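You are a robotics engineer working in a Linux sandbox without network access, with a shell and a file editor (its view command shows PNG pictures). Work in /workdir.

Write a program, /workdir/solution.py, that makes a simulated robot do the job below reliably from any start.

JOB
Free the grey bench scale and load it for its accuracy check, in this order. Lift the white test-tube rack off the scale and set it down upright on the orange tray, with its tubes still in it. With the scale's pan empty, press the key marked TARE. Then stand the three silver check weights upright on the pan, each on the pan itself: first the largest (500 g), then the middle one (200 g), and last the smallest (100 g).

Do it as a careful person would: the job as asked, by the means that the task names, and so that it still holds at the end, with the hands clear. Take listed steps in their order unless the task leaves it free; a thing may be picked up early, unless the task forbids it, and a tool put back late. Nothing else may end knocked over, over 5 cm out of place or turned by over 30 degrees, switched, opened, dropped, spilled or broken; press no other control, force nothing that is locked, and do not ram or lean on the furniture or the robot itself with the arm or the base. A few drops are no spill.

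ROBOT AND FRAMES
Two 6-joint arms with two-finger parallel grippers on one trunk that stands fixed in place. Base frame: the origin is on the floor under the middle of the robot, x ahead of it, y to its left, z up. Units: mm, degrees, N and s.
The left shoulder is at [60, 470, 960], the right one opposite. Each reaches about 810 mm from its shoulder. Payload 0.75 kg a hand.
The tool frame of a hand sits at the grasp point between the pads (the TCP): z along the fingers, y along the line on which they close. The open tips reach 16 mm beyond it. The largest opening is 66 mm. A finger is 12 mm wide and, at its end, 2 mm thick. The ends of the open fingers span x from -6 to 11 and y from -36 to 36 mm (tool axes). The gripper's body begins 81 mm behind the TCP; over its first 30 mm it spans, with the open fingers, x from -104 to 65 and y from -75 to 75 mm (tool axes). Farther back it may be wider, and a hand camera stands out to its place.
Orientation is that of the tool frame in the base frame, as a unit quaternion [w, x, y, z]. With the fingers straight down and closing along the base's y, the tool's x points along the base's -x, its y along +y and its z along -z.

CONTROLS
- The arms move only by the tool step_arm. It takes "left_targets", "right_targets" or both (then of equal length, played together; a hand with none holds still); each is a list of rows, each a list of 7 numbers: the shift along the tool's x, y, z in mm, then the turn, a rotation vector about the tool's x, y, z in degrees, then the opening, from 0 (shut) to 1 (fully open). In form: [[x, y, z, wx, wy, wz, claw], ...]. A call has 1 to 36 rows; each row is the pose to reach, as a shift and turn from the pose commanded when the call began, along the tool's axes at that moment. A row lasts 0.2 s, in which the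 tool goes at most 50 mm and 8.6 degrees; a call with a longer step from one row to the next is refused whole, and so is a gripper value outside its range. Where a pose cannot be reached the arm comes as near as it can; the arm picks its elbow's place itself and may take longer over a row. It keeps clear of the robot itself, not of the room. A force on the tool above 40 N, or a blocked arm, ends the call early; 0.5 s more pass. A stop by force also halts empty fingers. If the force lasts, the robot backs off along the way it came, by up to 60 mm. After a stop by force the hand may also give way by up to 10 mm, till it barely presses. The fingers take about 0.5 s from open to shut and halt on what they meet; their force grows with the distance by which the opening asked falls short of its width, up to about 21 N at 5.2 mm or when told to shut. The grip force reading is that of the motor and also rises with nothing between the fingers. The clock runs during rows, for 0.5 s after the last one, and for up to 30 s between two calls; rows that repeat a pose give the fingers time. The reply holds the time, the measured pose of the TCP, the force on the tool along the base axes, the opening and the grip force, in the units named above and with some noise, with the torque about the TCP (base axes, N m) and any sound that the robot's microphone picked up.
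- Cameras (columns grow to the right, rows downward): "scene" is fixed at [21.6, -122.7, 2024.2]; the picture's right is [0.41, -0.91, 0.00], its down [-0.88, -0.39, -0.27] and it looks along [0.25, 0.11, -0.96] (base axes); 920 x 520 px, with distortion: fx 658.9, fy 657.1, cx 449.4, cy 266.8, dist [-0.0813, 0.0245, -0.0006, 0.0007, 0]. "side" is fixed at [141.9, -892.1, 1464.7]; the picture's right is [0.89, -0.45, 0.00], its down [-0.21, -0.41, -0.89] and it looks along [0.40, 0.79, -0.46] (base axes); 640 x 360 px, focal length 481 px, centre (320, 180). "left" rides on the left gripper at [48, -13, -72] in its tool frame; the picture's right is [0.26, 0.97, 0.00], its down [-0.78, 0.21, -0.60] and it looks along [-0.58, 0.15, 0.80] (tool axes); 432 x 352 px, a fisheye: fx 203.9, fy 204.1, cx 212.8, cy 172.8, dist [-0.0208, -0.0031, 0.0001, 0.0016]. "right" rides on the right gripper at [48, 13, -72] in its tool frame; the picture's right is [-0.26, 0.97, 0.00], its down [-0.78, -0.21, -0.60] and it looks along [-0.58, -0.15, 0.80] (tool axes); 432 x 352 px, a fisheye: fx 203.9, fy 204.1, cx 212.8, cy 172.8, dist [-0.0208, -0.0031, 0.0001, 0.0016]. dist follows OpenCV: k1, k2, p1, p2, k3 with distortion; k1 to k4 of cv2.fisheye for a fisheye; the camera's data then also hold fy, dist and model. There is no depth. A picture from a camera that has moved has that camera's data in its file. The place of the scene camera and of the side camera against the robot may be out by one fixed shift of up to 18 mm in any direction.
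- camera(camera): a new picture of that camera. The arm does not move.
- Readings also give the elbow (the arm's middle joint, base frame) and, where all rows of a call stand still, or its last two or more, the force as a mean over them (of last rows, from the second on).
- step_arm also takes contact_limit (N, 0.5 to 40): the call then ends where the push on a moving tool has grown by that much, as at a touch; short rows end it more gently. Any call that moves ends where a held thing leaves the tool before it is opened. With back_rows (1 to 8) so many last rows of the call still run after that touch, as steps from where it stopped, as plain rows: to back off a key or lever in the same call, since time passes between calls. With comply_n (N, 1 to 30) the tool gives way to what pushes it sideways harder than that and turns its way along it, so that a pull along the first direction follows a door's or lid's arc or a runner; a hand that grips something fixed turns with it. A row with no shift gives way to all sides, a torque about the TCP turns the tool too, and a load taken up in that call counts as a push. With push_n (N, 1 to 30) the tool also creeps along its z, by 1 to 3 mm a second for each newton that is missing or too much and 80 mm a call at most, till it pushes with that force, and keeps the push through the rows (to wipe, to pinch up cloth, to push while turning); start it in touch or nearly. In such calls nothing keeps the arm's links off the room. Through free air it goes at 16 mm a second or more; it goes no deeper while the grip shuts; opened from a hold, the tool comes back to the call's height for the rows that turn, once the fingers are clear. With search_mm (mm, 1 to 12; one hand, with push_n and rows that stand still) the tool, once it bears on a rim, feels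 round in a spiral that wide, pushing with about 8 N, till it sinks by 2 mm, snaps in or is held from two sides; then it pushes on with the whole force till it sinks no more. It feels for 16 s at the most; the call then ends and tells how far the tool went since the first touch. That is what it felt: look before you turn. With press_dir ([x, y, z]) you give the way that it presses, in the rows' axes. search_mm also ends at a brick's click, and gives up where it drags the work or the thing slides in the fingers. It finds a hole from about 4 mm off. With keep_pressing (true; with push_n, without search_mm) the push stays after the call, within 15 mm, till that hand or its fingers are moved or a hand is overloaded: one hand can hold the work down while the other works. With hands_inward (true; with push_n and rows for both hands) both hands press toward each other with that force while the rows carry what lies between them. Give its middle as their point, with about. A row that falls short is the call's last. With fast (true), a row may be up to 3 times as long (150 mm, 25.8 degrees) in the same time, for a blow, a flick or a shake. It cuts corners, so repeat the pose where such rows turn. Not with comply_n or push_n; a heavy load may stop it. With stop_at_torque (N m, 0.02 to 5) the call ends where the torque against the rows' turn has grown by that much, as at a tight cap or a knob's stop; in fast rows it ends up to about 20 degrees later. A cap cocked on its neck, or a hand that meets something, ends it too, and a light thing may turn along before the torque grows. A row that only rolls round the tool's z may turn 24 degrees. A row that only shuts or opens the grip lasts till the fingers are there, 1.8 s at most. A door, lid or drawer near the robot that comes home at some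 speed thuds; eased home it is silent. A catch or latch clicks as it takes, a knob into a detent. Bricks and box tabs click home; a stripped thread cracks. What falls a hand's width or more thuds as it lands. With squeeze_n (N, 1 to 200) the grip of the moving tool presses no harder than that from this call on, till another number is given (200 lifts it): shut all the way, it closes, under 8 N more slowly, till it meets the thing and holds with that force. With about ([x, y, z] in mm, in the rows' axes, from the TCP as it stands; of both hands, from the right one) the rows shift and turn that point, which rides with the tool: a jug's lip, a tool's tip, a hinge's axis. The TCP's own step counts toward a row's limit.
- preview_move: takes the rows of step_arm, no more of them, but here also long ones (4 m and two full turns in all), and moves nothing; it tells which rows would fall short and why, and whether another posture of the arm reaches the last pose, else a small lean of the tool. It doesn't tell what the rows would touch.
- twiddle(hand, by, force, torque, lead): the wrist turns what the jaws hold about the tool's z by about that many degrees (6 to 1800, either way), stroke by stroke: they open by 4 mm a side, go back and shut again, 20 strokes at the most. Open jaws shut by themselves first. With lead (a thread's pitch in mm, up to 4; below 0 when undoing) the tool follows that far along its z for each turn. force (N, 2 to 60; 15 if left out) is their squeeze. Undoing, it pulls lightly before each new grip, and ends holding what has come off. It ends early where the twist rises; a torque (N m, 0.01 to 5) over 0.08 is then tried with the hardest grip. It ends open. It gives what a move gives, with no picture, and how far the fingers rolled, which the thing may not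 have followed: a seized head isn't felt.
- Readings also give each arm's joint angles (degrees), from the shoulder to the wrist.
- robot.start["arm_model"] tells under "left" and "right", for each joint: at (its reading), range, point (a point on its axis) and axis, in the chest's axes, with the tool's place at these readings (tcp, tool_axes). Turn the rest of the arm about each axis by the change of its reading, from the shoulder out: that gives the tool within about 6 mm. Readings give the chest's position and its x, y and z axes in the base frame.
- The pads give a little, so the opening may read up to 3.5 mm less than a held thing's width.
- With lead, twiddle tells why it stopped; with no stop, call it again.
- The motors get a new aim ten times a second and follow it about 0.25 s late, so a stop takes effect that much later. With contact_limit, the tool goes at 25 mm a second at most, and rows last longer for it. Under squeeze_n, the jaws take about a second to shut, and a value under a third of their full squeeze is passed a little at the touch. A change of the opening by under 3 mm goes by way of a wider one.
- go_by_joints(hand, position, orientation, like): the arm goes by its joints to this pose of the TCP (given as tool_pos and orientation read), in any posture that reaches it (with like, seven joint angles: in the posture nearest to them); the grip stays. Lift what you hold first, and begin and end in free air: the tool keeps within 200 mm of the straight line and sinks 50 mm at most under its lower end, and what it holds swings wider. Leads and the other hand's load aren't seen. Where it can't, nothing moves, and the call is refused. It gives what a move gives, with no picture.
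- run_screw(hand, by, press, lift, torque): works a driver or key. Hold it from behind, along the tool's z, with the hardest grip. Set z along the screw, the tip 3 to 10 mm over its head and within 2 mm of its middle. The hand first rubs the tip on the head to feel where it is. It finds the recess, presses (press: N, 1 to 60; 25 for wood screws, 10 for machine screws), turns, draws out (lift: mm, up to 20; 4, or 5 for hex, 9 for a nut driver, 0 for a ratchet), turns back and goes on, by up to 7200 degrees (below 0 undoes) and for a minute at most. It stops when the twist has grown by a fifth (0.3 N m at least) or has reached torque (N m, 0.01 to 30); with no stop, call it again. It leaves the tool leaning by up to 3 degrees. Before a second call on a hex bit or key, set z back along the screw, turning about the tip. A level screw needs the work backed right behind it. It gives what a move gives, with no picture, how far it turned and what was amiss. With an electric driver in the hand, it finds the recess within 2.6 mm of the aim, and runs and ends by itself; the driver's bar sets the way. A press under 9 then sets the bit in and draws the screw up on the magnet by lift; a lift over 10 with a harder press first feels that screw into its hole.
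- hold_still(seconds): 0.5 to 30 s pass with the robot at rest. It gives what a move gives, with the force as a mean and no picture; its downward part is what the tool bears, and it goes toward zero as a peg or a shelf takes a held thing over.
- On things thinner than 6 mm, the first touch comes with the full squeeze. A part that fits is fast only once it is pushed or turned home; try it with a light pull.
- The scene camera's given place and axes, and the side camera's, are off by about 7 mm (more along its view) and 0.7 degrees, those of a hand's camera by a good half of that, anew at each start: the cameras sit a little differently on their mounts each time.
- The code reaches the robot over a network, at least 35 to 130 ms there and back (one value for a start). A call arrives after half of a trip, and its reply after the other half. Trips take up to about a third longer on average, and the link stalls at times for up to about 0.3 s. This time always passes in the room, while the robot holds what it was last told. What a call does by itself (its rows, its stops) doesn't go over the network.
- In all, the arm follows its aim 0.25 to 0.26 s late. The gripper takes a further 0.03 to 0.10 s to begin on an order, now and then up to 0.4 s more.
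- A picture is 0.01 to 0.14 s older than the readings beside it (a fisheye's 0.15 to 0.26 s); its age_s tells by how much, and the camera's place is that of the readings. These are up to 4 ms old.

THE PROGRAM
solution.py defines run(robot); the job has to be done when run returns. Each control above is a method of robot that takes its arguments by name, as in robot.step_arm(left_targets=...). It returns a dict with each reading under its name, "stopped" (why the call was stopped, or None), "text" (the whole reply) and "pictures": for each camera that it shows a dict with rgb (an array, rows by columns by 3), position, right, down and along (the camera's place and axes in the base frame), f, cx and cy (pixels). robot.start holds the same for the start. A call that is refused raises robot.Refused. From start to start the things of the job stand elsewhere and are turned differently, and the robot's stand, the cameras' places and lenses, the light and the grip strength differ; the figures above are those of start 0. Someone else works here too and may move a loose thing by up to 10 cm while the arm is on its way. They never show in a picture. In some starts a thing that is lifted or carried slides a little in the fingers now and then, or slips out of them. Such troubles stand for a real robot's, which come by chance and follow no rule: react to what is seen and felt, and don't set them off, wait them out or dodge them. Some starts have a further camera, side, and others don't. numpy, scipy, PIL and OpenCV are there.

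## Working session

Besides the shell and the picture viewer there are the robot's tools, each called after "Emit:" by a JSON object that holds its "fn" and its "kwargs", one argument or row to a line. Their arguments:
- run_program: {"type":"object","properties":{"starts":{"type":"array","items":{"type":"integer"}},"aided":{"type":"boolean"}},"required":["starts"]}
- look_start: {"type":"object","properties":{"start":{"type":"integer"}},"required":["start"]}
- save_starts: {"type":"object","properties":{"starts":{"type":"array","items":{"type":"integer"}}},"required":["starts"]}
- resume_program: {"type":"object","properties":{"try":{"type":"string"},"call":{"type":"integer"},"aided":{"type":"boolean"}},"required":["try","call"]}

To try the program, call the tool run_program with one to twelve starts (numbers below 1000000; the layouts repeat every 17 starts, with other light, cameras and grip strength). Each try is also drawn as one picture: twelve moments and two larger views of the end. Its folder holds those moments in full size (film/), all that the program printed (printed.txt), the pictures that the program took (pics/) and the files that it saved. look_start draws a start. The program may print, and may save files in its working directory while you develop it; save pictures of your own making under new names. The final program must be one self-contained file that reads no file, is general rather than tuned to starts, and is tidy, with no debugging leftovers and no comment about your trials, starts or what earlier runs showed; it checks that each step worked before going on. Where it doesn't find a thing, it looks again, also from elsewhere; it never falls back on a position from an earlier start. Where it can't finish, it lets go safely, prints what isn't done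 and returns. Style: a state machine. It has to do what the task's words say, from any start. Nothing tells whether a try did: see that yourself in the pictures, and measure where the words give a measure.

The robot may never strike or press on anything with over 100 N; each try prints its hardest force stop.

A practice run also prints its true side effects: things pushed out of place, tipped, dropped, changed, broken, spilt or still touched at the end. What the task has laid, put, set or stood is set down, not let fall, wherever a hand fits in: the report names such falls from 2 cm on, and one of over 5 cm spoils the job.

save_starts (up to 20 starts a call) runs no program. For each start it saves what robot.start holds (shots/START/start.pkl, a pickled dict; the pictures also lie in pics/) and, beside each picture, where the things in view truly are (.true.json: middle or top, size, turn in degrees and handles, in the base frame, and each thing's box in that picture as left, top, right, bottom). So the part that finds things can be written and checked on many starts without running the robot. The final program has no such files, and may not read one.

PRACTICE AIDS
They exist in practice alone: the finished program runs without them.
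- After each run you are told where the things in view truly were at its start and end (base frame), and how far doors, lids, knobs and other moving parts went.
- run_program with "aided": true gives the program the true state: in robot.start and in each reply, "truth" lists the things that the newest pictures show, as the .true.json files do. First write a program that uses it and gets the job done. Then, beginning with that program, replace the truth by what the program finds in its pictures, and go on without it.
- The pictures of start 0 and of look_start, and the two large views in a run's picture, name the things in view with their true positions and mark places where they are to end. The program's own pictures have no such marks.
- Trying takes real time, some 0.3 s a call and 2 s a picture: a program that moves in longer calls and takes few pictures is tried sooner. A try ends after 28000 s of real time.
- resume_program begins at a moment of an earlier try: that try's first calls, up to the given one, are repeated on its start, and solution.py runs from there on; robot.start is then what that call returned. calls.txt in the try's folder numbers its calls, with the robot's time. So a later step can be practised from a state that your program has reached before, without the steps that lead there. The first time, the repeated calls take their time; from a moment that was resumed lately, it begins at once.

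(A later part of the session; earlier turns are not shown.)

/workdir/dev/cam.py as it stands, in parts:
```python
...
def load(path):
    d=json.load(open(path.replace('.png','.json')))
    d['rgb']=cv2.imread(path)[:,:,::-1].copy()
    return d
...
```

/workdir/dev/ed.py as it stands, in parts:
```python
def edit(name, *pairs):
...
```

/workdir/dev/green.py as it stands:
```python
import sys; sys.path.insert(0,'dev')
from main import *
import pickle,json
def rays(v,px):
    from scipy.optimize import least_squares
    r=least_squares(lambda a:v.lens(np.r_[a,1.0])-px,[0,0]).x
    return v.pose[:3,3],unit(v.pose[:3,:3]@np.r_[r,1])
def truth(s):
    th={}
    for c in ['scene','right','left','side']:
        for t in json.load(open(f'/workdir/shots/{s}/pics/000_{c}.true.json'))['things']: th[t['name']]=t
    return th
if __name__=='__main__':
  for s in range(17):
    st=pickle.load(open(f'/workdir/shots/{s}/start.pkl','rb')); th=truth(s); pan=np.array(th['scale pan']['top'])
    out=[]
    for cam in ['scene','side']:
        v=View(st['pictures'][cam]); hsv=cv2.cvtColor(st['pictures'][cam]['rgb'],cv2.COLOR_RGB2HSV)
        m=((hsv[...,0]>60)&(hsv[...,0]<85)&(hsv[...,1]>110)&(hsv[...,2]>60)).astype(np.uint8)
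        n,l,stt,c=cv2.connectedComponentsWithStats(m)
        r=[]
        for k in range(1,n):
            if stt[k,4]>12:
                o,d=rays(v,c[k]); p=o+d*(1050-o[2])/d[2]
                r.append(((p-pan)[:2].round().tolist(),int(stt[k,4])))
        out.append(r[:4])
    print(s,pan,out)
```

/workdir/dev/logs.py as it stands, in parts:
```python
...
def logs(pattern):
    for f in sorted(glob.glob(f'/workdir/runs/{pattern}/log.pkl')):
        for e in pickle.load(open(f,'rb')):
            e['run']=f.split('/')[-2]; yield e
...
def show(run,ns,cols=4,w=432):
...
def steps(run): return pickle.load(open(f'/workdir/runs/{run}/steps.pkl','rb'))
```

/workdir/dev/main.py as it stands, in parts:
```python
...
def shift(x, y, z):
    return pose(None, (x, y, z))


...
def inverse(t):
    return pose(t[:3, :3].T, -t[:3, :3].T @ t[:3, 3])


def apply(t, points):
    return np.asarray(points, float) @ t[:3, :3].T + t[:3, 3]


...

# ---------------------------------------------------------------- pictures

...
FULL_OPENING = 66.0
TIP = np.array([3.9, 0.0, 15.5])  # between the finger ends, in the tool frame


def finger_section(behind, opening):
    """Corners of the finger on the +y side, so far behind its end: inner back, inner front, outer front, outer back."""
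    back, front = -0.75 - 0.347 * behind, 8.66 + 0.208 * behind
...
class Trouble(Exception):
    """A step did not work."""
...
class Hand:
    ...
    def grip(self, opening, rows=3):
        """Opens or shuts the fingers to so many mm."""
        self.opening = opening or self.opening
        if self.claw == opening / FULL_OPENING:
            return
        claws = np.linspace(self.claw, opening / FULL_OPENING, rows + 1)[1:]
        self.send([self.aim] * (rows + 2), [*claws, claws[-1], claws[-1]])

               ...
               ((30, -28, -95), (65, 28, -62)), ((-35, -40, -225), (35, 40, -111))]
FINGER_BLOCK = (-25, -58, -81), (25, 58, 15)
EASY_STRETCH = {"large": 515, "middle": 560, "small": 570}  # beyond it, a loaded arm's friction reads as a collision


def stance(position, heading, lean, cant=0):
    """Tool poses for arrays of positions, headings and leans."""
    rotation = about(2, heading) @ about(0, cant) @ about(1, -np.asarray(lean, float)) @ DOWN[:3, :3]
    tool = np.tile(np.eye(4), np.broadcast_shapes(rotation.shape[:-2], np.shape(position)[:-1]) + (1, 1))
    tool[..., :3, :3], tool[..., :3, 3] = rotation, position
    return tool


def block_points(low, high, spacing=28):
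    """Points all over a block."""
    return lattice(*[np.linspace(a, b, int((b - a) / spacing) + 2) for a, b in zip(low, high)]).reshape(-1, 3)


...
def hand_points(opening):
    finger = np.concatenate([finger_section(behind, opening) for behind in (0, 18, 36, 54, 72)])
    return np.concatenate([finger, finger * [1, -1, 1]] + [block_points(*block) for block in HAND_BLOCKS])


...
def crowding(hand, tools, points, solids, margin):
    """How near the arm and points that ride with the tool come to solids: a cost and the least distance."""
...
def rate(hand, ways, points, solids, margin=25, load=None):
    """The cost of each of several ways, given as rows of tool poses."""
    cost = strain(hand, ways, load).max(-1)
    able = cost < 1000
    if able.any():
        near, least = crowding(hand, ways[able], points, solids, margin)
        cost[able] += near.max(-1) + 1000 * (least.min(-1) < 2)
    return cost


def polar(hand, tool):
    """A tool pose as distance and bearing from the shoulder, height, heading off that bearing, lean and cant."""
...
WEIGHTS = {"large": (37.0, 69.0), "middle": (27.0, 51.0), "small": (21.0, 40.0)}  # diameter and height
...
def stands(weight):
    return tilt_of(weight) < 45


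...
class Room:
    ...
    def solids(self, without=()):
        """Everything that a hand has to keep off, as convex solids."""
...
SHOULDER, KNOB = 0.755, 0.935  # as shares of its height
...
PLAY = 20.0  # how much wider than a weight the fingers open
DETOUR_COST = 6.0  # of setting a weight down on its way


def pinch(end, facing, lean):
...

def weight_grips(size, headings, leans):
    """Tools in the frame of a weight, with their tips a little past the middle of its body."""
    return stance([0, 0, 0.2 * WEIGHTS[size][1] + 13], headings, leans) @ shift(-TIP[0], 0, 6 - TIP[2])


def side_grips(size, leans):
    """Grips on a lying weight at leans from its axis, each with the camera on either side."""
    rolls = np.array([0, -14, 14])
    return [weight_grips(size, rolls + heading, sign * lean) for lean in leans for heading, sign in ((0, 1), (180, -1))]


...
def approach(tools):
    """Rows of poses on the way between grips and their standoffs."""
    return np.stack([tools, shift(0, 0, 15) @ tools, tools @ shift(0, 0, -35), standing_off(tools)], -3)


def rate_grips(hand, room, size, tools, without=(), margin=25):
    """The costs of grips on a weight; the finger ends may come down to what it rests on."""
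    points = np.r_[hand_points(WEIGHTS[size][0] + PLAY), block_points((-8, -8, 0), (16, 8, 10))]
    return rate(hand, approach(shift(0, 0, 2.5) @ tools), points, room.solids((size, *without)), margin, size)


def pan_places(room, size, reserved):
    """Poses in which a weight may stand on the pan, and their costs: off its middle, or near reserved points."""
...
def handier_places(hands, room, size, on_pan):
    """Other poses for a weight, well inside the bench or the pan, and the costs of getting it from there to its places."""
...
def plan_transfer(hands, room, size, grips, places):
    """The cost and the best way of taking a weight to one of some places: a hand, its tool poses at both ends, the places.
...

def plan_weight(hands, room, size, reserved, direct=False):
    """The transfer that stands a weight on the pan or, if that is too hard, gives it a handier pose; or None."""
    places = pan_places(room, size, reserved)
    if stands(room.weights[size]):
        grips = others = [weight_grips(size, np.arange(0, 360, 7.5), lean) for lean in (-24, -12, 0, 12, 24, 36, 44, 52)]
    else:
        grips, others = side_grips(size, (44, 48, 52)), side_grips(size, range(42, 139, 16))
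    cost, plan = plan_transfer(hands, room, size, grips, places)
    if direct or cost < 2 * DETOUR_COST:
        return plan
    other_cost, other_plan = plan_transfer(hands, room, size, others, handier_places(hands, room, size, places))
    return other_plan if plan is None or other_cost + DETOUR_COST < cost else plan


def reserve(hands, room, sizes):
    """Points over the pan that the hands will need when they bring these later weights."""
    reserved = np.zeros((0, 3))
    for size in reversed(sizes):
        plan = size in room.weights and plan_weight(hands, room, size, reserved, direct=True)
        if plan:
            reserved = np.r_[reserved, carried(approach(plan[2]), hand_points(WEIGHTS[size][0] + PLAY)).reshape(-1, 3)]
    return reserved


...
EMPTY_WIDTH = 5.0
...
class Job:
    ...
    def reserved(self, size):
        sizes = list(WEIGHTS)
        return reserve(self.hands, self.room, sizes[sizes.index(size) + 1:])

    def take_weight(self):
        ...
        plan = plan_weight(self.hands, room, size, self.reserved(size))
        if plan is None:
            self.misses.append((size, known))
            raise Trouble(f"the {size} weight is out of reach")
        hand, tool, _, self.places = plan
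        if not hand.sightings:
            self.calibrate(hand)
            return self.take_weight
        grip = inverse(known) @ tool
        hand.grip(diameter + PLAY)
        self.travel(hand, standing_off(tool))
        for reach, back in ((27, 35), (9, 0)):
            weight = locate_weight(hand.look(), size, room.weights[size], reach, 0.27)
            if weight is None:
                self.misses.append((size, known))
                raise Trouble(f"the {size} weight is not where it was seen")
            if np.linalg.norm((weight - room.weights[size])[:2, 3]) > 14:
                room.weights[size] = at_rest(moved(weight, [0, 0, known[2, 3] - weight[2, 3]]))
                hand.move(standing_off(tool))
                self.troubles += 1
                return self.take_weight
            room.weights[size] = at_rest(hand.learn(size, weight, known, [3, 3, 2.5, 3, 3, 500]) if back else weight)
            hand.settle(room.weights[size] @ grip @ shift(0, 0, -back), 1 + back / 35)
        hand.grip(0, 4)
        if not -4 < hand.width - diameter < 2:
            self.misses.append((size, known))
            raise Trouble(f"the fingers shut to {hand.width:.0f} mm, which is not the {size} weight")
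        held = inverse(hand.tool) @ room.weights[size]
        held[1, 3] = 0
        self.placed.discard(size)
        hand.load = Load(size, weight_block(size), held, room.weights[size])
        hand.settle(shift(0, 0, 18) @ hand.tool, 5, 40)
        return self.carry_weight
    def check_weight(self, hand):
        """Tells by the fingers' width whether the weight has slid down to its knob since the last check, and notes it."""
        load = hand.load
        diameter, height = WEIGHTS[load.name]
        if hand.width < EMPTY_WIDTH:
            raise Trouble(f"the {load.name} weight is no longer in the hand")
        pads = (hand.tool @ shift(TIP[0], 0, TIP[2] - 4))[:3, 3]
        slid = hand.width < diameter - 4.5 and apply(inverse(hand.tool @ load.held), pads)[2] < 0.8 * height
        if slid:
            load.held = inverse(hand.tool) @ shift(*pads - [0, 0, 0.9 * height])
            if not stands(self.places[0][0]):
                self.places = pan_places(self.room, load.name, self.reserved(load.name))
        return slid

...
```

```bash
cd /workdir/dev; cat t_plan.py | head -30; cat > x.py <<'E'
from t_plan import *
for s in range(17):
    t=truth(s); p=np.array(t['scale pan']['top']); b=t.get('cell light button')
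    print(s,p[:2],'btn',None if b is None else (np.array(b['centre'])-p)[:2],'tray',(np.array(t['orange tray']['centre'])-p)[:2],[ (np.array(t[k+' check weight']['centre'])-p)[:2].astype(int).tolist() for k in WEIGHTS if k+' check weight' in t])
E
python x.py
```

```text
import sys,time; sys.path.insert(0,'/workdir/dev')
from main import *
from green import truth
import pickle
np.set_printoptions(precision=0,suppress=True,linewidth=200)
class R: pass
def room_of(th,front=None):
    r=Room(); r.pan=shift(*th['scale pan']['top']); t=th['orange tray']; r.tray=level(*t['centre'][:2],TRAY_RIM,t['yaw'])
    t=th['test-tube rack']; r.rack=level(*t['centre'][:2],t['foot_top_z'][1],wrap(t['yaw'],180))
    r.weights={s:shift(*th[s+' check weight']['centre'][:2],th[s+' check weight']['foot_top_z'][0]) for s in WEIGHTS}
    r.front=r.pan[0,3]-(262 if r.pan[0,3]==511 else 182)
    return r
if __name__=='__main__':
  for s in map(int,sys.argv[1:]):
    rb=R(); rb.start=pickle.load(open(f'/workdir/shots/{s}/start.pkl','rb')); room=room_of(truth(s))
    hands=[Hand(Link(rb),n) for n in ('left','right')]
    t0=time.time(); out=[]
    try:
        legs=plan_rack(hands,room)
        out.append(''); room.rack=legs[-1][2]
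        h,g=plan_key(hands,room); out.append(f"key {h.name[0]} {polar(h,room.pan@KEY@g)[3:]}")
        for i,size in enumerate(WEIGHTS):
            h,t,p=plan_weight(hands,room,size,reserve(hands,room,list(WEIGHTS)[i+1:]))
            near,c=[crowding(h,approach(x),hand_points(WEIGHTS[size][0]+PLAY),room.solids((size,'bench','pan')),25)[1].min() for x in (t,p)]
            room.weights[size]=p@inverse(t)@room.weights[size]
            out.append(f"{size[0]} {h.name[0]} {polar(h,t)[3:]} d{near:.0f} ->{(room.weights[size]-room.pan)[:2,3]}{polar(h,p)[3]:.0f} d{c:.0f}")
    except Trouble as e: out.append(str(e))
    print(s,' | '.join(out),f'{time.time()-t0:.1f}s')
0 [ 480. -158.] btn None tray [ 28. 412.] [[51, -266], [131, -279], [-151, 233]]
1 [ 430. -165.] btn None tray [ 28. 439.] [[-69, -315], [192, -260], [-114, 233]]
2 [ 430. -214.] btn None tray [ 54. 382.] [[-32, -335], [25, -267], [-136, 289]]
3 [ 430. -317.] btn None tray [-19. 438.] [[43, -215], [42, -348], [-107, 184]]
4 [ 480. -320.] btn None tray [ 34. 441.] [[65, -208], [164, -259], [-54, 177]]
5 [ 380. -233.] btn None tray [-15. 460.] [[-90, -291], [82, -341], [-8, 217]]
6 [ 480. -140.] btn None tray [ 20. 330.] [[-139, -222], [20, -199], [-133, 262]]
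7 [ 480. -252.] btn None tray [ 80. 445.] [[60, -276], [171, -260], [-160, 327]]
8 [ 480. -140.] btn None tray [ 16. 363.] [[12, -341], [98, -216], [-145, 327]]
9 [ 530. -169.] btn None tray [ 18. 348.] [[66, -255], [56, -339], [-119, 278]]
10 [480. 501.] btn None tray [ 20. 330.] [[-159, -200], [183, -179], [-116, 344]]
11 [ 480. -135.] btn None tray [ 72. 380.] [[-158, -268], [154, -302], [-145, 247]]
12 [ 380. -185.] btn None tray [ 20. 330.] [[61, -276], [152, -300], [-125, 246]]
13 [511. 180.] btn None tray [ 22. 365.] [[-99, -290], [77, -232], [-181, 256]]
14 [ 480. -161.] btn None tray [ 20. 330.] [[-84, -314], [-25, -312], [-116, 363]]
15 [480. 188.] btn None tray [ 48. 340.] [[-164, -190], [40, -249], [-133, 313]]
16 [ 430. -103.] btn None tray [ 85. 356.] [[46, -266], [132, -322], [-142, 243]]
```

```bash
cd /workdir/dev; cat > x.py <<'E'
from t_plan import *
import glob
B={}
for f in glob.glob('/workdir/runs/02[0-3]_*/log.pkl'):
    s=int(f.split('start')[1].split('/')[0])%17
    if s in B: continue
    L=pickle.load(open(f,'rb'))
    t=L[-1]['truth']
    if 'cell light button' in t: B[s]=(np.array(t['cell light button']['centre'])-t['scale pan']['top'])[:2]
for s in sorted(B): print(s,B[s])
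ims=[]
for s in (0,1,4,7,10,13):
    st=pickle.load(open(f'/workdir/shots/{s}/start.pkl','rb')); im=st['pictures']['scene']['rgb'][:,:,::-1].copy(); cv2.putText(im,str(s),(5,25),0,1,(0,255,255),2); ims.append(im)
cv2.imwrite('a.png',np.vstack([np.hstack(ims[i:i+2]) for i in (0,2,4)]))
E
python x.py
```

```text
0 [ 178. -302.]
1 [ 178. -145.]
2 [ 178. -296.]
3 [178. -93.]
4 [ 178. -240.]
5 [ 178. -227.]
6 [ 178. -120.]
7 [178. -58.]
8 [ 178. -220.]
9 [ 178. -341.]
10 [ 178. -161.]
11 [ 178. -225.]
12 [ 178. -375.]
13 [  97. -190.]
14 [ 178. -299.]
15 [ 178. -348.]
16 [ 178. -307.]
```

View /workdir/dev/a.png

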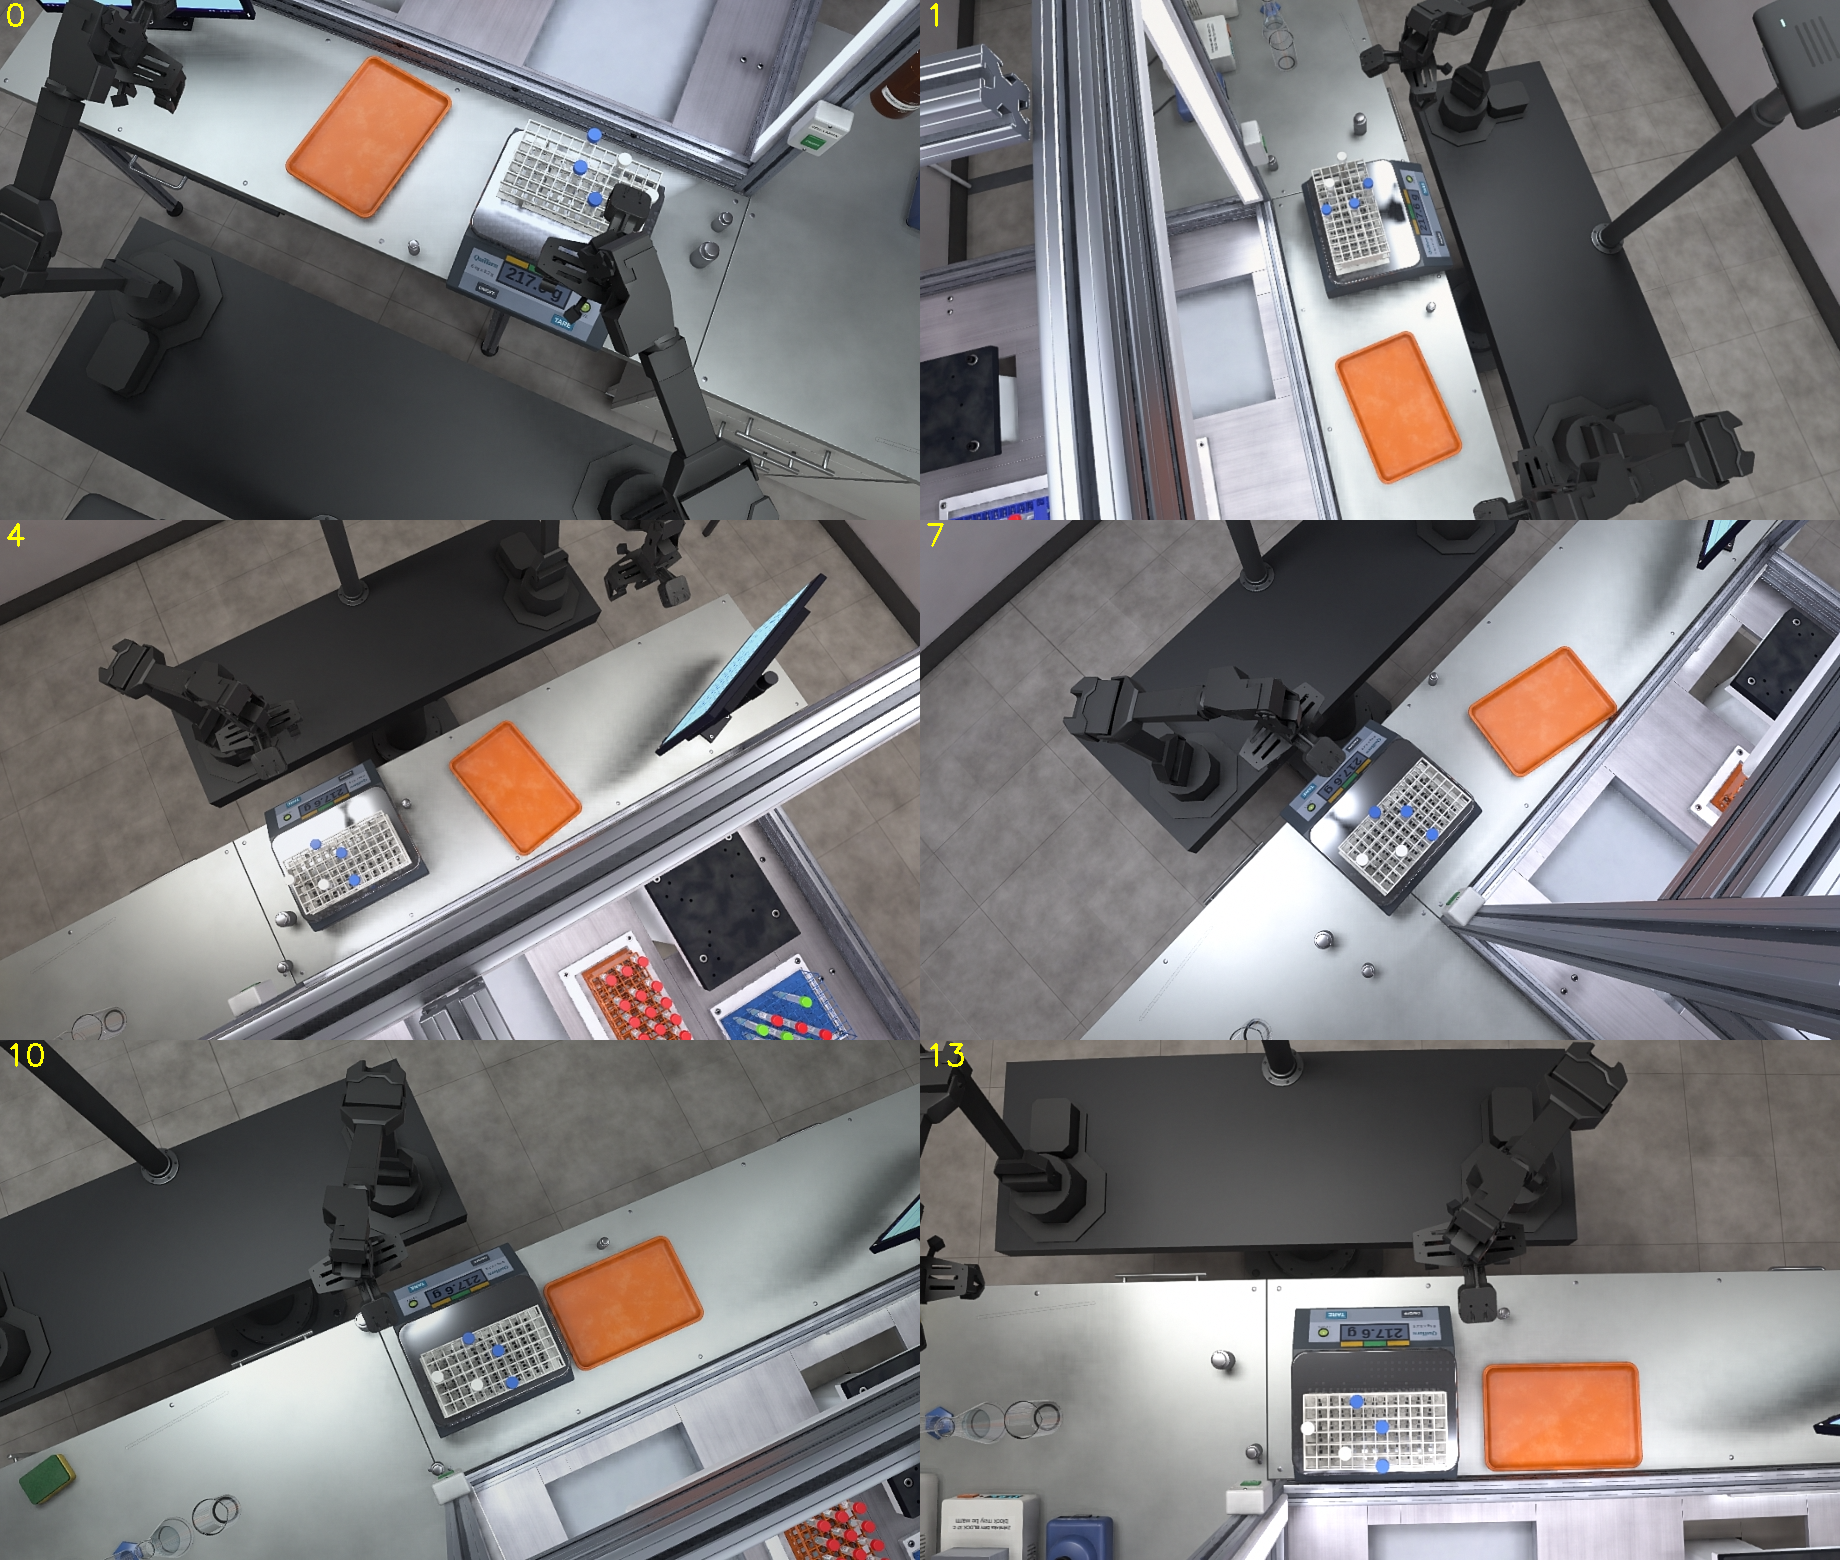

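```bash
cd /workdir/dev; cat parts/o_find.py; cat ed.py mk.sh
```

```text
# ---------------------------------------------------------------- finding the tray
# Its frame lies in the middle of its rim, with y along its length.

TRAY_CORNER = 20.0


def tray_outline(tray):
    arcs = [apply(shift(*(TRAY_HALF - TRAY_CORNER) * signs, -2) @ turn(0, 0, 90 * k + angle), [TRAY_CORNER, 0, 0])
            for k, signs in enumerate([(1, 1), (-1, 1), (-1, -1), (1, -1)]) for angle in (0, 30, 60, 90)]
    return apply(tray, polygon(arcs, 10))


def orangeness(view):
    white = np.median(view.rgb[view.rgb[..., 2] >= np.percentile(view.rgb[..., 2], 85)], 0) + 1
    red, green, blue = np.moveaxis(view.rgb * (white.mean() / white), -1, 0)
    return np.clip((red - blue) / (red + 25), 0, 0.65) * (green > blue - 10)


def track_tray(view, guess, offsets, sigma, needed=2):
    """The pose of the tray near a guess, tried at some offsets each way, or None.

    So many of its two directions have to show, and all in view to agree."""
    edges = Edges(view, orangeness(view), 0.015)
    fits = [edges.refine(tray_outline, guess @ shift(x, y, 0), sigma, [14, 7, 3]) for x in offsets for y in offsets]
    tray = max(fits, key=lambda fit: np.multiply(*edges.match(tray_outline(fit))))
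    runs = np.abs(unit(np.diff(tray_outline(np.eye(4)), axis=1)[:, 0]))
    agreement, share = np.transpose([edges.match(tray_outline(tray)[runs[:, axis] > 0.5]) for axis in (0, 1)])
    return tray if (agreement > 0.25).sum() >= max(needed, (share > 0.04).sum()) else None


def tray_stamp(x, y):
    outside = np.maximum(x - TRAY_HALF[0], y - TRAY_HALF[1])
    return np.select([outside < -24, outside < 0, outside < 20], [0.2, 1, -1])


def locate_tray(view, sigma):
    """The pose of the tray anywhere on the bench, or None."""
    plane = shift(500, 0, TRAY_RIM)
    flat, seen, places = flattened(view, orangeness(view), plane, WHOLE_BENCH, 4)
    score, place = best_stamp(np.clip(flat / 0.15 - 1, -0.5, 1) * seen, places, tray_stamp, np.arange(-90, 90, 3))
    return track_tray(view, plane @ place, (0, -40, 40) if view.fisheye else [0], sigma) if score > 0.2 else None


# ---------------------------------------------------------------- finding the scale
# It is known by the panel with its keys. Its frame lies in the middle of the pan's top.

PANEL = np.concatenate([rectangle(-16, 64.3, -49.8, 195, -2.5, 12),  # the label
                        rectangle(-9, 9, -20, 20, 0, 7)[:, ::-1],  # TARE
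                        rectangle(-9, 9, 123, 164, 0, 8)[:, ::-1],  # ON/OFF
                        rectangle(22.5, 65, 7.5, 136.5, -1, 12)[:, ::-1],  # the display
                        rectangle(65.5, 76.7, 10, 134.5, -1.5, 12)])  # the lamps


def panel_outline(key):
    return apply(key, PANEL)


def panel_guesses(view, plane, half, depth):
    """Sets of poses of the TARE key: one for each spot that has its teal, or the green of the middle lamp."""
    red, green, blue = np.moveaxis(view.rgb, -1, 0)
    for hue, mark in ((np.minimum(green, blue) - red, np.zeros(3)), (green - np.maximum(red, blue), np.array([71, 72, -1.5]))):
        marks = moved(plane, KEY[:3, :3] @ mark)
        flat, seen, places = flattened(view, hue / (green + 15), marks, half, 2)
        tint = ndimage.gaussian_filter(flat * seen, 4)
        peaks = np.flatnonzero((tint == ndimage.maximum_filter(tint, 15)) & (tint > 0.03))
        turned = np.array([turn(0, 0, yaw) @ pose(KEY[:3, :3]) @ shift(*-mark) for yaw in np.arange(-30, 31, 2)])
        for spot in apply(marks, places.reshape(-1, 3)[peaks[np.argsort(-tint.flat[peaks])[:20]]]):
            nearer = np.arange(-2 * depth, 2 * depth + 1, 5)[:, None] * unit(spot - view.pose[:3, 3])
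            shifts = lattice([-4, 0, 4], np.arange(-9, 10, 3), [0]).reshape(-1, 1, 3) + nearer
            yield moved(turned[:, None], spot + shifts.reshape(-1, 3)).reshape(-1, 4, 4)


def locate_scale(view, plane, half, sigma):
    """The pose of the scale whose TARE key lies near a plane, or None."""
    edges, rough, found = Edges(view, np.sqrt(view.grey), 0.1), [], [(0.3, None)]
    for keys in panel_guesses(view, plane, half, sigma[2]):
        scores = np.multiply(*edges.match(carried(keys, PANEL[::2])))
        rough.append((scores.max(), keys[scores.argmax()]))
    for _, key in sorted(rough, key=lambda f: -f[0])[:4]:
        key = edges.refine(panel_outline, key, sigma, [6, 4, 2.5, 2])
        agreement, share = edges.match(panel_outline(key))
        found.append((agreement * np.sqrt(share), key @ inverse(KEY)))
    return max(found, key=lambda f: f[0])[1]


def locate_front(view, pan):
    """The x of the bench's front edge, the last long line before the pan at which the picture brightens; or None."""
    line, places = rectangle(0, 1, -600, 600, 0, 15)[-80:], pan[0, 3] + np.arange(-340, -120)
    frames = np.array([[level(x, pan[1, 3], BENCH, yaw) for yaw in np.linspace(-1.5, 1.5, 13)] for x in places])
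    agreement = Edges(view, np.sqrt(view.grey), 0.4).match(carried(frames, line))[0].max(1)
    return max(places[(agreement == ndimage.maximum_filter1d(agreement, 15)) & (agreement > 0.23)], default=None)


# ---------------------------------------------------------------- finding the weights
# The frame of a weight lies in the middle of its foot, with z along its axis.

SHOULDER, KNOB = 0.755, 0.935  # as shares of its height


def weight_outline(size, frames, eye):
    """The lines that a weight shows from an eye, for an array of its poses; hidden pieces have no length."""
    diameter, height = WEIGHTS[size]
    foot, axis = frames[..., None, :3, 3], frames[..., None, :3, 2]
    above = ((eye - foot) * axis).sum(-1, keepdims=True)
    aside = eye - foot - above * axis
    out, away = unit(aside), np.linalg.norm(aside, axis=-1, keepdims=True) + 1e-6
    across = np.cross(axis, out)

    def line(radius, z, angles):
        points = foot + height * z * axis + diameter * radius * (np.cos(angles) * out + np.sin(angles) * across)
        return np.stack([points[..., :-1, :], points[..., 1:, :]], -2)

    def past_disc(pieces, radius, z):
        middles, centre = pieces.mean(-2), foot + height * z * axis
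        share = ((centre - middles) * axis).sum(-1, keepdims=True) / (((eye - middles) * axis).sum(-1, keepdims=True) + 1e-6)
        hidden = (share[..., 0] > 0) & (np.linalg.norm(middles + share * (eye - middles) - centre, axis=-1) < radius * diameter)
        pieces[hidden] = middles[hidden][:, None]
        return pieces

    limb, span = np.arccos(np.minimum(diameter / 2 / away, 1)), np.linspace(-1, 1, 17)[:, None]
    sides = [line(0.5, np.linspace(0.02, 0.7, 7)[:, None], side * limb) for side in (-1, 1)]
    sole = line(0.5, 0, span * np.where(above < 0, np.pi, limb))
    shoulder = line(0.485, SHOULDER, span * np.where(above > SHOULDER * height, np.pi, limb))
    slope = np.arctan((0.37 * diameter - away * np.cos(span * np.pi)) / (above - KNOB * height + 1e-6))  # of its rounded rim
    knob = line(0.287 + 0.085 * np.cos(slope), KNOB + 0.045 * np.sin(slope), span * np.pi)
    return np.concatenate([*sides, sole, past_disc(shoulder, 0.4, KNOB), past_disc(knob, 0.52, SHOULDER)], -3)


def rate_weight(edges, size, frames):
    """How well each of many poses of a weight is borne out by the edges."""
    scores = []
    for chunk in np.array_split(frames, len(frames) // 500 + 1):
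        agreement, share = edges.match(weight_outline(size, chunk, edges.view.pose[:3, 3]))
        scores.append(agreement * np.sqrt(share))
    return np.concatenate(scores)


def weight_candidates(edges, size, frames, spread, count):
    """The scores and refined poses of the best few of many poses of a weight, each at another place.

    The spread tells how unsure they are along the bench, in height and in tilt."""
    along, up, tilt = spread
    diameter, height = WEIGHTS[size]

    def outline(frame):
        return weight_outline(size, frame, edges.view.pose[:3, 3])

    def explained(frame):
        """The length of edge that a pose accounts for, which tells at which end the knob is."""
        return (edges.match(outline(frame))[0] - 0.15) * edges.project(outline(frame))[2].sum()

    busy = cv2.blur(np.linalg.norm(edges.field, axis=-1), (9, 9))
    frames = frames[edges.view.sample(busy, edges.view.pixels(carried(frames, np.array([0, 0, 0.8 * height])))) > 0.12]
    middles, scores, found = carried(frames, np.array([0, 0, height / 2])), rate_weight(edges, size, frames), []
    while len(found) < count and scores.max(initial=0) > 0:
        best = scores.argmax()
        near = np.linalg.norm(middles - middles[best], axis=1) < diameter
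        reversed_scores = scores * near * (frames[:, :3, 2] @ frames[best, :3, 2] < -0.9)
        starts = frames[[best, reversed_scores.argmax()] if reversed_scores.max() > 0 else [best]]
        sigma = [along, along, up, tilt, tilt, 0.01] if stands(starts[0]) else [up, along, along, 5, tilt, 0.01]
        frame = max((edges.refine(outline, start, sigma, [3, 2]) for start in starts), key=explained)
        found.append((rate_weight(edges, size, frame[None])[0], frame))
        scores[near] = 0
    return found


def weight_edges(view):
    return Edges(view, np.sqrt(view.grey), 0.05, signed=False)


def locate_weight(view, size, guess, reach, least):
    """The pose of a weight in a hand's picture, or None if no weight or one of another size is there."""
    edges, steps = weight_edges(view), np.arange(-reach, reach + 0.1, 1.5)
    guesses = guess[None] if stands(guess) else turned_about(size, guess, np.add.outer([0, 180], range(-14, 15, 7)).flat)
    frames = moved(guesses[:, None], lattice(steps, steps, [-4, 0, 4]).reshape(-1, 3)).reshape(-1, 4, 4)
    score, found = max(weight_candidates(edges, size, frames, (3, 2, 1.5), 2) + [(least, None)], key=lambda f: f[0])
    if found is None:
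        return None
    frames = frames[np.linalg.norm((frames - found)[:, :2, 3], axis=1) < 20]
    rivals = [rate_weight(edges, other, frames).max(initial=0) for other in WEIGHTS if other != size]
    return found if score > max(rivals) else None


def sight_weights(view, frames, misses):
    """The weights seen from afar, by size; frames holds each one's possible poses, and misses the places tried in vain."""
    edges, options = weight_edges(view), []
    for size in frames:
        options.append([(0.34 if view.fisheye else 0.25, size, None)])
        for score, place in weight_candidates(edges, size, frames[size], (2, 0.1, 0.1), 6):
            tried = sum(name == size and gap(place, other)[0] < 15 for name, other in misses)
            options[-1].append((score - 0.08 * tried, size, place))

    def apart(a, b):
        first, second = (unit(apply(place, [0, 0, 0.6 * WEIGHTS[size][1]]) - view.pose[:3, 3]) for _, size, place in (a, b))
        return np.linalg.norm(first - second) * gap(view.pose, a[2])[0] > 0.45 * (WEIGHTS[a[1]][0] + WEIGHTS[b[1]][0])

    for choice in sorted(itertools.product(*options), key=lambda choice: -sum(option[0] for option in choice)):
        seen = [option for option in choice if option[2] is not None]
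        if all(apart(a, b) for a, b in itertools.combinations(seen, 2)):
            return {size: place for _, size, place in seen}
def edit(name, *pairs):
    p='/workdir/dev/parts/'+name; s=open(p).read()
    for a,b in pairs:
        if isinstance(a,tuple):
            i=s.index(a[0]); j=s.index(a[1],i) if a[1] else len(s); s=s[:i]+b+s[j:]
        else:
            assert s.count(a)==1,(name,a,s.count(a)); s=s.replace(a,b)
    open(p,'w').write(s)
cat /workdir/dev/parts/*.py > /workdir/dev/main.py
```

```bash
cd /workdir/dev; cp main.py main_023.py; cat > x.py <<'E'
from ed import edit
edit('m_plan.py',
 ('''    """The cost of each of several ways, given as rows of tool poses."""''','''    """The cost of each of several ways, given as rows of tool poses: over 1000 if it is barred."""'''),
 ('''        cost[able] += near.max(-1) + 1000 * (least.min(-1) < 2)''','''        cost[able] += near.max(-1) + np.select([least.min(-1) < -3, least.min(-1) < 2], [1000, GRAZING_COST])'''),
 ('''FINGER_BLOCK = (-25, -58, -81), (25, 58, 15)\n''','''FINGER_BLOCK = (-25, -58, -81), (25, 58, 15)\nGRAZING_COST = 150.0  # of a way on which the corners of these blocks have no room to spare\n'''))
edit('p_moves.py',
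 ('''DETOUR_COST = 6.0  # of setting a weight down on its way\n''','''DETOUR_COST = 6.0  # of setting a weight down on its way\nKNOB_COST = 25.0  # of holding it by its knob\n'''),
 (('def weight_grips','def side_grips'),'''def weight_grips(size, headings, leans, by_knob=False):
    """Tools in the frame of a weight, with their tips a little past the middle of its body, or of its knob."""
    height = WEIGHTS[size][1]
    return stance([0, 0, KNOB * height if by_knob else 0.2 * height + 13], headings, leans) @ shift(*-PADS)


def girth(size, grip):
    """A weight's diameter where a tool, given in its frame, holds it."""
    diameter, height = WEIGHTS[size]
    return diameter * (0.74 if apply(grip, PADS)[2] > 0.8 * height else 1)


'''),
 ('''    points = np.r_[hand_points(WEIGHTS[size][0] + PLAY), block_points((-8, -8, 0), (16, 8, 10))]
    return rate(''','''    points = np.r_[hand_points(WEIGHTS[size][0] + PLAY), block_points((-8, -8, 0), (16, 8, 10))]
    return rate('''),
 (('def plan_weight','def reserve'),'''def plan_weight(hands, room, size, reserved, direct=False):
    """The transfer that stands a weight on the pan or, if that is too hard, gives it a handier pose; or None."""
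    places, upright = pan_places(room, size, reserved), stands(room.weights[size])
    if upright:
        grips = others = [weight_grips(size, np.arange(0, 360, 7.5), lean) for lean in (-24, -12, 0, 12, 24, 36, 44, 52)]
    else:
        grips, others = side_grips(size, (44, 48, 52)), side_grips(size, range(42, 139, 16))
    best, plan = plan_transfer(hands, room, size, grips, places)
    if best > 2 * DETOUR_COST and not direct:
        cost, detour = plan_transfer(hands, room, size, others, handier_places(hands, room, size, places))
        if cost + DETOUR_COST < best:
            best, plan = cost + DETOUR_COST, detour
    if best > 2 * KNOB_COST and upright and not direct:
        grips = [weight_grips(size, np.arange(0, 360, 5), lean, by_knob=True) for lean in range(-32, 69, 4)]
        cost, cramped = plan_transfer(hands, room, size, grips, places)
        if cost + KNOB_COST < best:
            plan = cramped
    return plan


'''))
edit('b_fingers.py',('''in the tool frame\n\n\ndef finger_section''','''in the tool frame\nPADS = TIP - [0, 0, 6]  # where they hold a weight\n\n\ndef finger_section'''))
edit('r_job.py',
 ('''        grip = inverse(known) @ tool
        hand.grip(diameter + PLAY)''','''        grip = inverse(known) @ tool
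        hand.grip(girth(size, grip) + PLAY)'''),
 ('''        if not -4 < hand.width - diameter < 2:''','''        if not girth(size, grip) - 4 < hand.width < diameter + 2:'''),
 (('''        load = hand.load
        diameter, height = WEIGHTS[load.name]''','''            if not stands(self.places'''),'''        load = hand.load
        diameter, height = WEIGHTS[load.name]
        if hand.width < EMPTY_WIDTH:
            raise Trouble(f"the {load.name} weight is no longer in the hand")
        slid = hand.width < diameter - 4.5 and girth(load.name, inverse(load.held)) == diameter
        if slid:
            load.held = inverse(hand.tool) @ shift(*apply(hand.tool, PADS) - [0, 0, 0.9 * height + 2])
'''))
E
python x.py; sh mk.sh; cat > t_61c.py <<'E'
from logs import *
import time,main
for run,n in (('022_start61',135),('023_start78',124)):
    snap=pickle.load(open(f'/workdir/runs/{run}/snap.pkl','rb'))
    job=pickle.loads(snap[n][1]); room=job.room; size='middle'
    C=[]; pt=main.plan_transfer
    def p2(*a): r=pt(*a); C.append(round(r[0],1)); return r
    res=job.reserved(size); main.plan_transfer=p2; t0=time.time()
    plan=plan_weight(job.hands,room,size,res); main.plan_transfer=pt
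    h,t,p,_=plan
    print(run,C,round(time.time()-t0,1),h.name,polar(h,t),polar(h,p),girth(size,inverse(room.weights[size])@t))
    S=room.solids((size,)); print([np.round(crowding(h,approach(t),hand_points(40),[s],25)[1]).tolist() for s in S[:5]])
E
python t_61c.py
```

```text
022_start61 [1000, 1000, np.float64(46.4)] 2.9 left [ 575.7   -9.6  906.2 -170.4  -12.    -0. ] [ 443.6   15.5 1017.2  141.6  -12.     0. ] 19.98
[[41.0, 56.0, 75.0, 114.0], [8.0, 8.0, 15.0, 23.0], [32.0, 27.0, 29.0, 14.0], [7.0, 8.0, 11.0, 21.0], [3.0, 14.0, 17.0, 28.0]]
023_start78 [1000, 1000, np.float64(246.0)] 2.0 left [ 588.2   -9.2  904.8 -145.8  -24.     0. ] [ 433.5   -7.1 1015.8   99.7  -24.     0. ] 19.98
[[40.0, 55.0, 72.0, 109.0], [-0.0, -0.0, 13.0, 28.0], [33.0, 25.0, 29.0, 13.0], [-1.0, -0.0, 3.0, 16.0], [-2.0, 1.0, 3.0, 18.0]]
```

```bash
cd /workdir/dev; python - <<'E'
import pickle
for r in ('023_start78','022_start61'):
    s=pickle.load(open(f'/workdir/runs/{r}/snap.pkl','rb')); print([(n,v[0]) for n,v in s.items() if 110<n<140])
E
sed -n 120,128p ../runs/023_start78/calls.txt | cut -c1-120; echo '{"resume":["023_start78",124]}' > cfg.json; cat ../solution.py
```

```text
[(112, 'find_weights'), (113, 'take_weight'), (119, 'recover'), (120, 'survey'), (123, 'find_weights'), (124, 'survey'), (125, 'find_weights'), (126, 'survey'), (127, 'find_weights')]
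[(120, 'survey'), (123, 'find_weights'), (124, 'take_weight'), (130, 'recover'), (131, 'survey'), (134, 'find_weights'), (135, 'survey'), (136, 'find_weights'), (137, 'survey'), (138, 'find_weights'), (139, 'take_weight')]
120 272.8 s step_arm
121 280.8 s step_arm
122 282.6 s step_arm
123 282.6 s camera
124 285.6 s camera
125 289.8 s camera
126 292.8 s camera
127 297.6 s camera
128 300.7 s camera
import sys
sys.path.insert(0, "/workdir/dev")
from wrap import run
```

Emit:
{"fn": "resume_program", "kwargs": {
  "try": "023_start78",
  "call": 124,
  "aided": true
}}

```text
start 78: the program ran to its end; ended at 766 s after 180 calls; force stops 15, the hardest at 40 N; side effects: none; picture: runs/024_start78/film.png
truly, at the start (base frame, mm): test-tube rack middle [510.0, 501.0, 997.0], turned -180.0 degrees; orange tray middle [500.0, 831.0, 859.0], turned 0.0 degrees; tare key middle [300.0, 432.0, 902.0], slid to -0.0 (shut 0.0, open 2.0); large check weight middle [321.0, 301.0, 884.0], turned 117.0 degrees; scale pan top [480.0, 501.0, 961.0], turned -90.0 degrees; middle check weight middle [663.0, 322.0, 875.0], turned -54.0 degrees; small check weight middle [364.0, 845.0, 870.0], turned 138.0 degrees; tube cap middle [458.0, 471.0, 1079.0], turned -133.0 degrees; tube cap middle [500.0, 392.0, 1079.0], turned -135.0 degrees; empty tube middle [458.0, 471.0, 1024.0], turned -133.0 degrees; tube cap middle [500.0, 511.0, 1079.0], turned 152.0 degrees; spray bottle trigger middle [533.0, -570.0, 1075.0], turned to -0.0 degrees (shut 0.0, open 20.0); waste tube middle [500.0, 392.0, 1024.0], turned -135.0 degrees; tube cap middle [541.0, 451.0, 1079.0], turned 134.0 degrees; empty tube middle [500.0, 511.0, 1024.0], turned 152.0 degrees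; sponge middle [365.0, -445.0, 866.0]
truly, at the end (base frame, mm): test-tube rack middle [500.0, 836.0, 889.0], turned 180.0 degrees; orange tray middle [500.0, 831.0, 859.0], turned 0.0 degrees; tare key middle [272.0, 441.0, 902.0], slid to -0.0 (shut 0.0, open 2.0); large check weight middle [425.0, 414.0, 996.0], turned 178.0 degrees; scale pan top [458.0, 488.0, 961.0], turned -97.0 degrees; middle check weight middle [659.0, 376.0, 875.0], turned -51.0 degrees; small check weight middle [364.0, 845.0, 870.0], turned 138.0 degrees; scale power key middle [289.0, 584.0, 902.0], slid to -0.0 (shut 0.0, open 2.0); tube cap middle [448.0, 807.0, 971.0], turned -132.0 degrees; empty tube middle [448.0, 807.0, 916.0], turned -132.0 degrees; tube cap middle [490.0, 726.0, 971.0], turned -135.0 degrees
truly, parts that move: tare key slides from 0 (shut) to 2 (open) mm: -0 at the start, -0 to 1.5 on the way, -0 at the end; spray bottle trigger turns from 0 (shut) to 20 (open) degrees: -0 at the start, -0 to -0 on the way, -0 at the end; scale power key slides from 0 (shut) to 2 (open) mm: -0 at the start, -0 to -0 on the way, -0 at the end; centrifuge start key slides from 0 (shut) to 2 (open) mm: -0 at the start, -0 to -0 on the way, -0 at the end; centrifuge stop key slides from 0 (shut) to 2 (open) mm: -0 at the start, -0 to -0 on the way, -0 at the end; cell light button slides from 0 (shut) to 2 (open) mm: -0 at the start, -0 to -0 on the way, -0 at the end; top drawer slides from 0 (shut) to 475 (open) mm: 0 at the start, 0 to 0 on the way, 0 at the end; second drawer slides from 0 (shut) to 475 (open) mm: 0 at the start, 0 to 0 on the way, 0 at the end
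[136] take_weight: the left hand stopped in row 2 (left hand): the force on the tool passed its limit at 40 N (the readings are from after the stop); the commanded pose is now the measured one
[138] survey: the left hand stopped in row 5 (left hand): the force on the tool passed its limit at 40 N (the readings are from after the stop); the commanded pose is now the measured one
[140] survey: the left hand stopped in row 5 (left hand): the force on the tool passed its limit at 40 N (the readings are from after the stop); the commanded pose is now the measured one
[142] survey: the left hand stopped in row 5 (left hand): the force on the tool passed its limit at 40 N (the readings are from after the stop); the commanded pose is now the measured one
[144] survey: the left hand stopped in row 5 (left hand): the force on the tool passed its limit at 40 N (the readings are from after the stop); the commanded pose is now the measured one
[146] survey: the left hand stopped in row 5 (left hand): the force on the tool passed its limit at 40 N (the readings are from after the stop); the commanded pose is now the measured one
[148] survey: the left hand stopped in row 6 (left hand): the force on the tool passed its limit at 40 N (the readings are from after the stop); the commanded pose is now the measured one
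[177] find_weights: weights not found: large
[225] take_weight: the fingers shut to 0 mm, which is not the middle weight
  ! 226 recover ["left hand out of reach, approached as far as the arm can: row 1 (row 1: the arm can't take that pose from this"]
[227] survey: the left hand stopped in row 4 (left hand): the force on the tool passed its limit at 40 N (the readings are from after the stop); the commanded pose is now the measured one
[247] take_weight: the fingers shut to 0 mm, which is not the middle weight
[273] find_weights: weights not found: middle
[293] take_weight: the fingers shut to 0 mm, which is not the middle weight
  ! 294 recover ["left hand out of reach, approached as far as the arm can: row 1 (row 1: the arm can't take that pose from this"]
[295] survey: the left hand stopped in row 3 (left hand): the force on the tool passed its limit at 40 N (the readings are from after the stop); the commanded pose is now the measured one
[298] survey: the left hand stayed behind
[301] take_weight: the middle weight is out of reach
Not done: standing the middle weight on the pan, standing the small weight on the pan
calls 304
```

```bash
cd /workdir/dev; cat t_64.py; cat > x.py <<'E'
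from logs import *
for s in steps('024_start78'):
    if s['n']<150: print(s['n'],s['state'],np.array(s['left_tool_pos']),np.array(s['left_force']),s['left_grip_width'],np.array(s['left_joint angles']),(s['stopped'] or '')[:20])
L=[e for e in logs('024_start78') if e['n']<152]
print([(e['n'],e['tag'],e['hand']) for e in L])
for e in L: print(e['n'],e['truth'].get('scale pan'),e['truth']['middle check weight']['centre'])
show('024_start78',[e['n'] for e in L if e['hand']],3,640)
E
python x.py
```

```text
from logs import *
run=sys.argv[1]; a,b=int(sys.argv[2]),int(sys.argv[3]); h=sys.argv[4]
for s in steps(run):
    if a<=s['n']<=b: print(s['n'],s['state'],np.array(s[h+'_tool_pos']),np.array(s[h+'_joint angles']),'w',s[h+'_grip_width'],'F',np.array(s[h+'_force']),'el',np.array(s[h+'_elbow']),(s['stopped'] or '')[:30],s.get('heard') or '')
127 take_weight [  80.2  751.2 1179.5] [2.5 4.8 1.9] 39.9 [-85.8 -22.8   0.   91.4   0.   92.8  -0.3] 
128 take_weight [ 400.2  635.  1155.5] [-11.4  -4.4  -7.8] 39.9 [-20.6   4.9   0.   66.  -10.6 106.5 -86. ] 
129 take_weight [620.  352.7 983.6] [-21.3   5.4  -3.6] 39.9 [  17.7   29.6    0.    66.1  -19.    63.9 -132.7] 
131 take_weight [637.3 365.9 944.6] [-19.4   3.7  -0.5] 39.9 [  15.5   33.9    0.    66.3  -18.6   59.1 -133.6] 
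133 take_weight [653.  370.3 929.1] [-16.4   2.1  10. ] 39.7 [  14.6   36.5    0.    65.2  -18.8   55.6 -134.6] 
134 take_weight [651.5 373.4 911.4] [-4.8  1.4  8.3] 39.2 [  14.3   38.2    0.    65.1  -18.6   55.9 -134.1] 
135 take_weight [651.2 373.3 911.4] [24.4 -4.  10.1] 38.8 [  14.3   38.3    0.    65.   -18.5   56.1 -134.3] 
136 take_weight [650.7 372.3 911.8] [-10.7   3.6  -6.2] 40.3 [  14.5   38.     0.    65.4  -18.6   55.8 -135. ] stopped in row 2 (le
137 recover [649.1 367.8 911.5] [-7.4  1.  -1. ] 44.3 [  14.8   37.8    0.    65.8  -18.3   55.5 -136.1] stopped in row 5 (le
138 survey [647.5 366.4 912.2] [-11.8   3.8  -7. ] 41.7 [  14.9   37.4    0.    66.4  -18.2   55.2 -137.1] stopped in row 5 (le
139 recover [643.4 360.5 911.2] [ 2.6 -1.4 -0.1] 44.3 [  15.5   37.3    0.    66.6  -17.8   55.9 -138.1] stopped in row 6 (le
140 survey [639.7 359.4 910. ] [-11.    3.1  -6.4] 41.0 [  15.7   36.9    0.    67.3  -17.7   56.  -139.7] stopped in row 5 (le
141 recover [637.4 356.8 909.2] [-6.3  0.7 -3.1] 40.9 [  16.    36.8    0.    67.5  -17.7   56.3 -140.3] stopped in row 5 (le
142 survey [634.4 354.8 909.1] [-15.5   4.6  -6.6] 40.9 [  16.3   36.5    0.    68.2  -17.9   56.2 -141.4] stopped in row 5 (le
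143 recover [632.2 350.8 908.7] [-14.1   4.4  -6.1] 44.0 [  16.8   36.4    0.    68.3  -17.8   56.5 -142.1] stopped in row 5 (le
144 survey [629.9 349.4 908.5] [-13.3   4.4  -6.8] 40.7 [  16.9   36.     0.    69.   -17.7   56.3 -143.5] stopped in row 5 (le
145 recover [625.3 344.3 907.2] [ 4.8 -2.1  1.1] 41.8 [  17.5   36.     0.    68.9  -17.3   57.4 -144.6] stopped in row 6 (le
146 survey [619.7 343.1 904. ] [-10.9   3.2  -2.4] 41.1 [  17.6   35.4    0.    70.4  -17.    56.9 -146.2] stopped in row 5 (le
147 recover [604.2 331.9 903.8] [ 7.6 -1.9  2. ] 41.3 [  19.3   35.4    0.    69.8  -16.3   61.6 -147.1] stopped in row 9 (le
148 survey [597.9 327.4 906.9] [-14.9   6.6  -4.4] 43.7 [  19.9   34.3    0.    71.1  -16.2   61.5 -148.6] stopped in row 6 (le
149 recover [582.6 317.5 956.5] [-2.5  2.2 -9.9] 40.0 [  21.6   30.1    0.    68.5  -15.7   69.2 -148.9] 
[(125, 'survey', None), (126, 'find_weights', None), (130, 'take_weight', 'left'), (132, 'take_weight', 'left')]
125 {'name': 'scale pan', 'top': [480.0, 501.0, 961.0], 'size': [280.0, 210.0], 'yaw': -90.0} [656.0, 381.0, 875.0]
126 {'name': 'scale pan', 'top': [480.0, 501.0, 961.0], 'size': [280.0, 210.0], 'yaw': -90.0} [656.0, 381.0, 875.0]
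130 {'name': 'scale pan', 'top': [480.0, 501.0, 961.0], 'size': [280.0, 210.0], 'yaw': -90.0} [656.0, 381.0, 875.0]
132 {'name': 'scale pan', 'top': [480.0, 501.0, 961.0], 'size': [280.0, 210.0], 'yaw': -90.0} [656.0, 381.0, 875.0]
```

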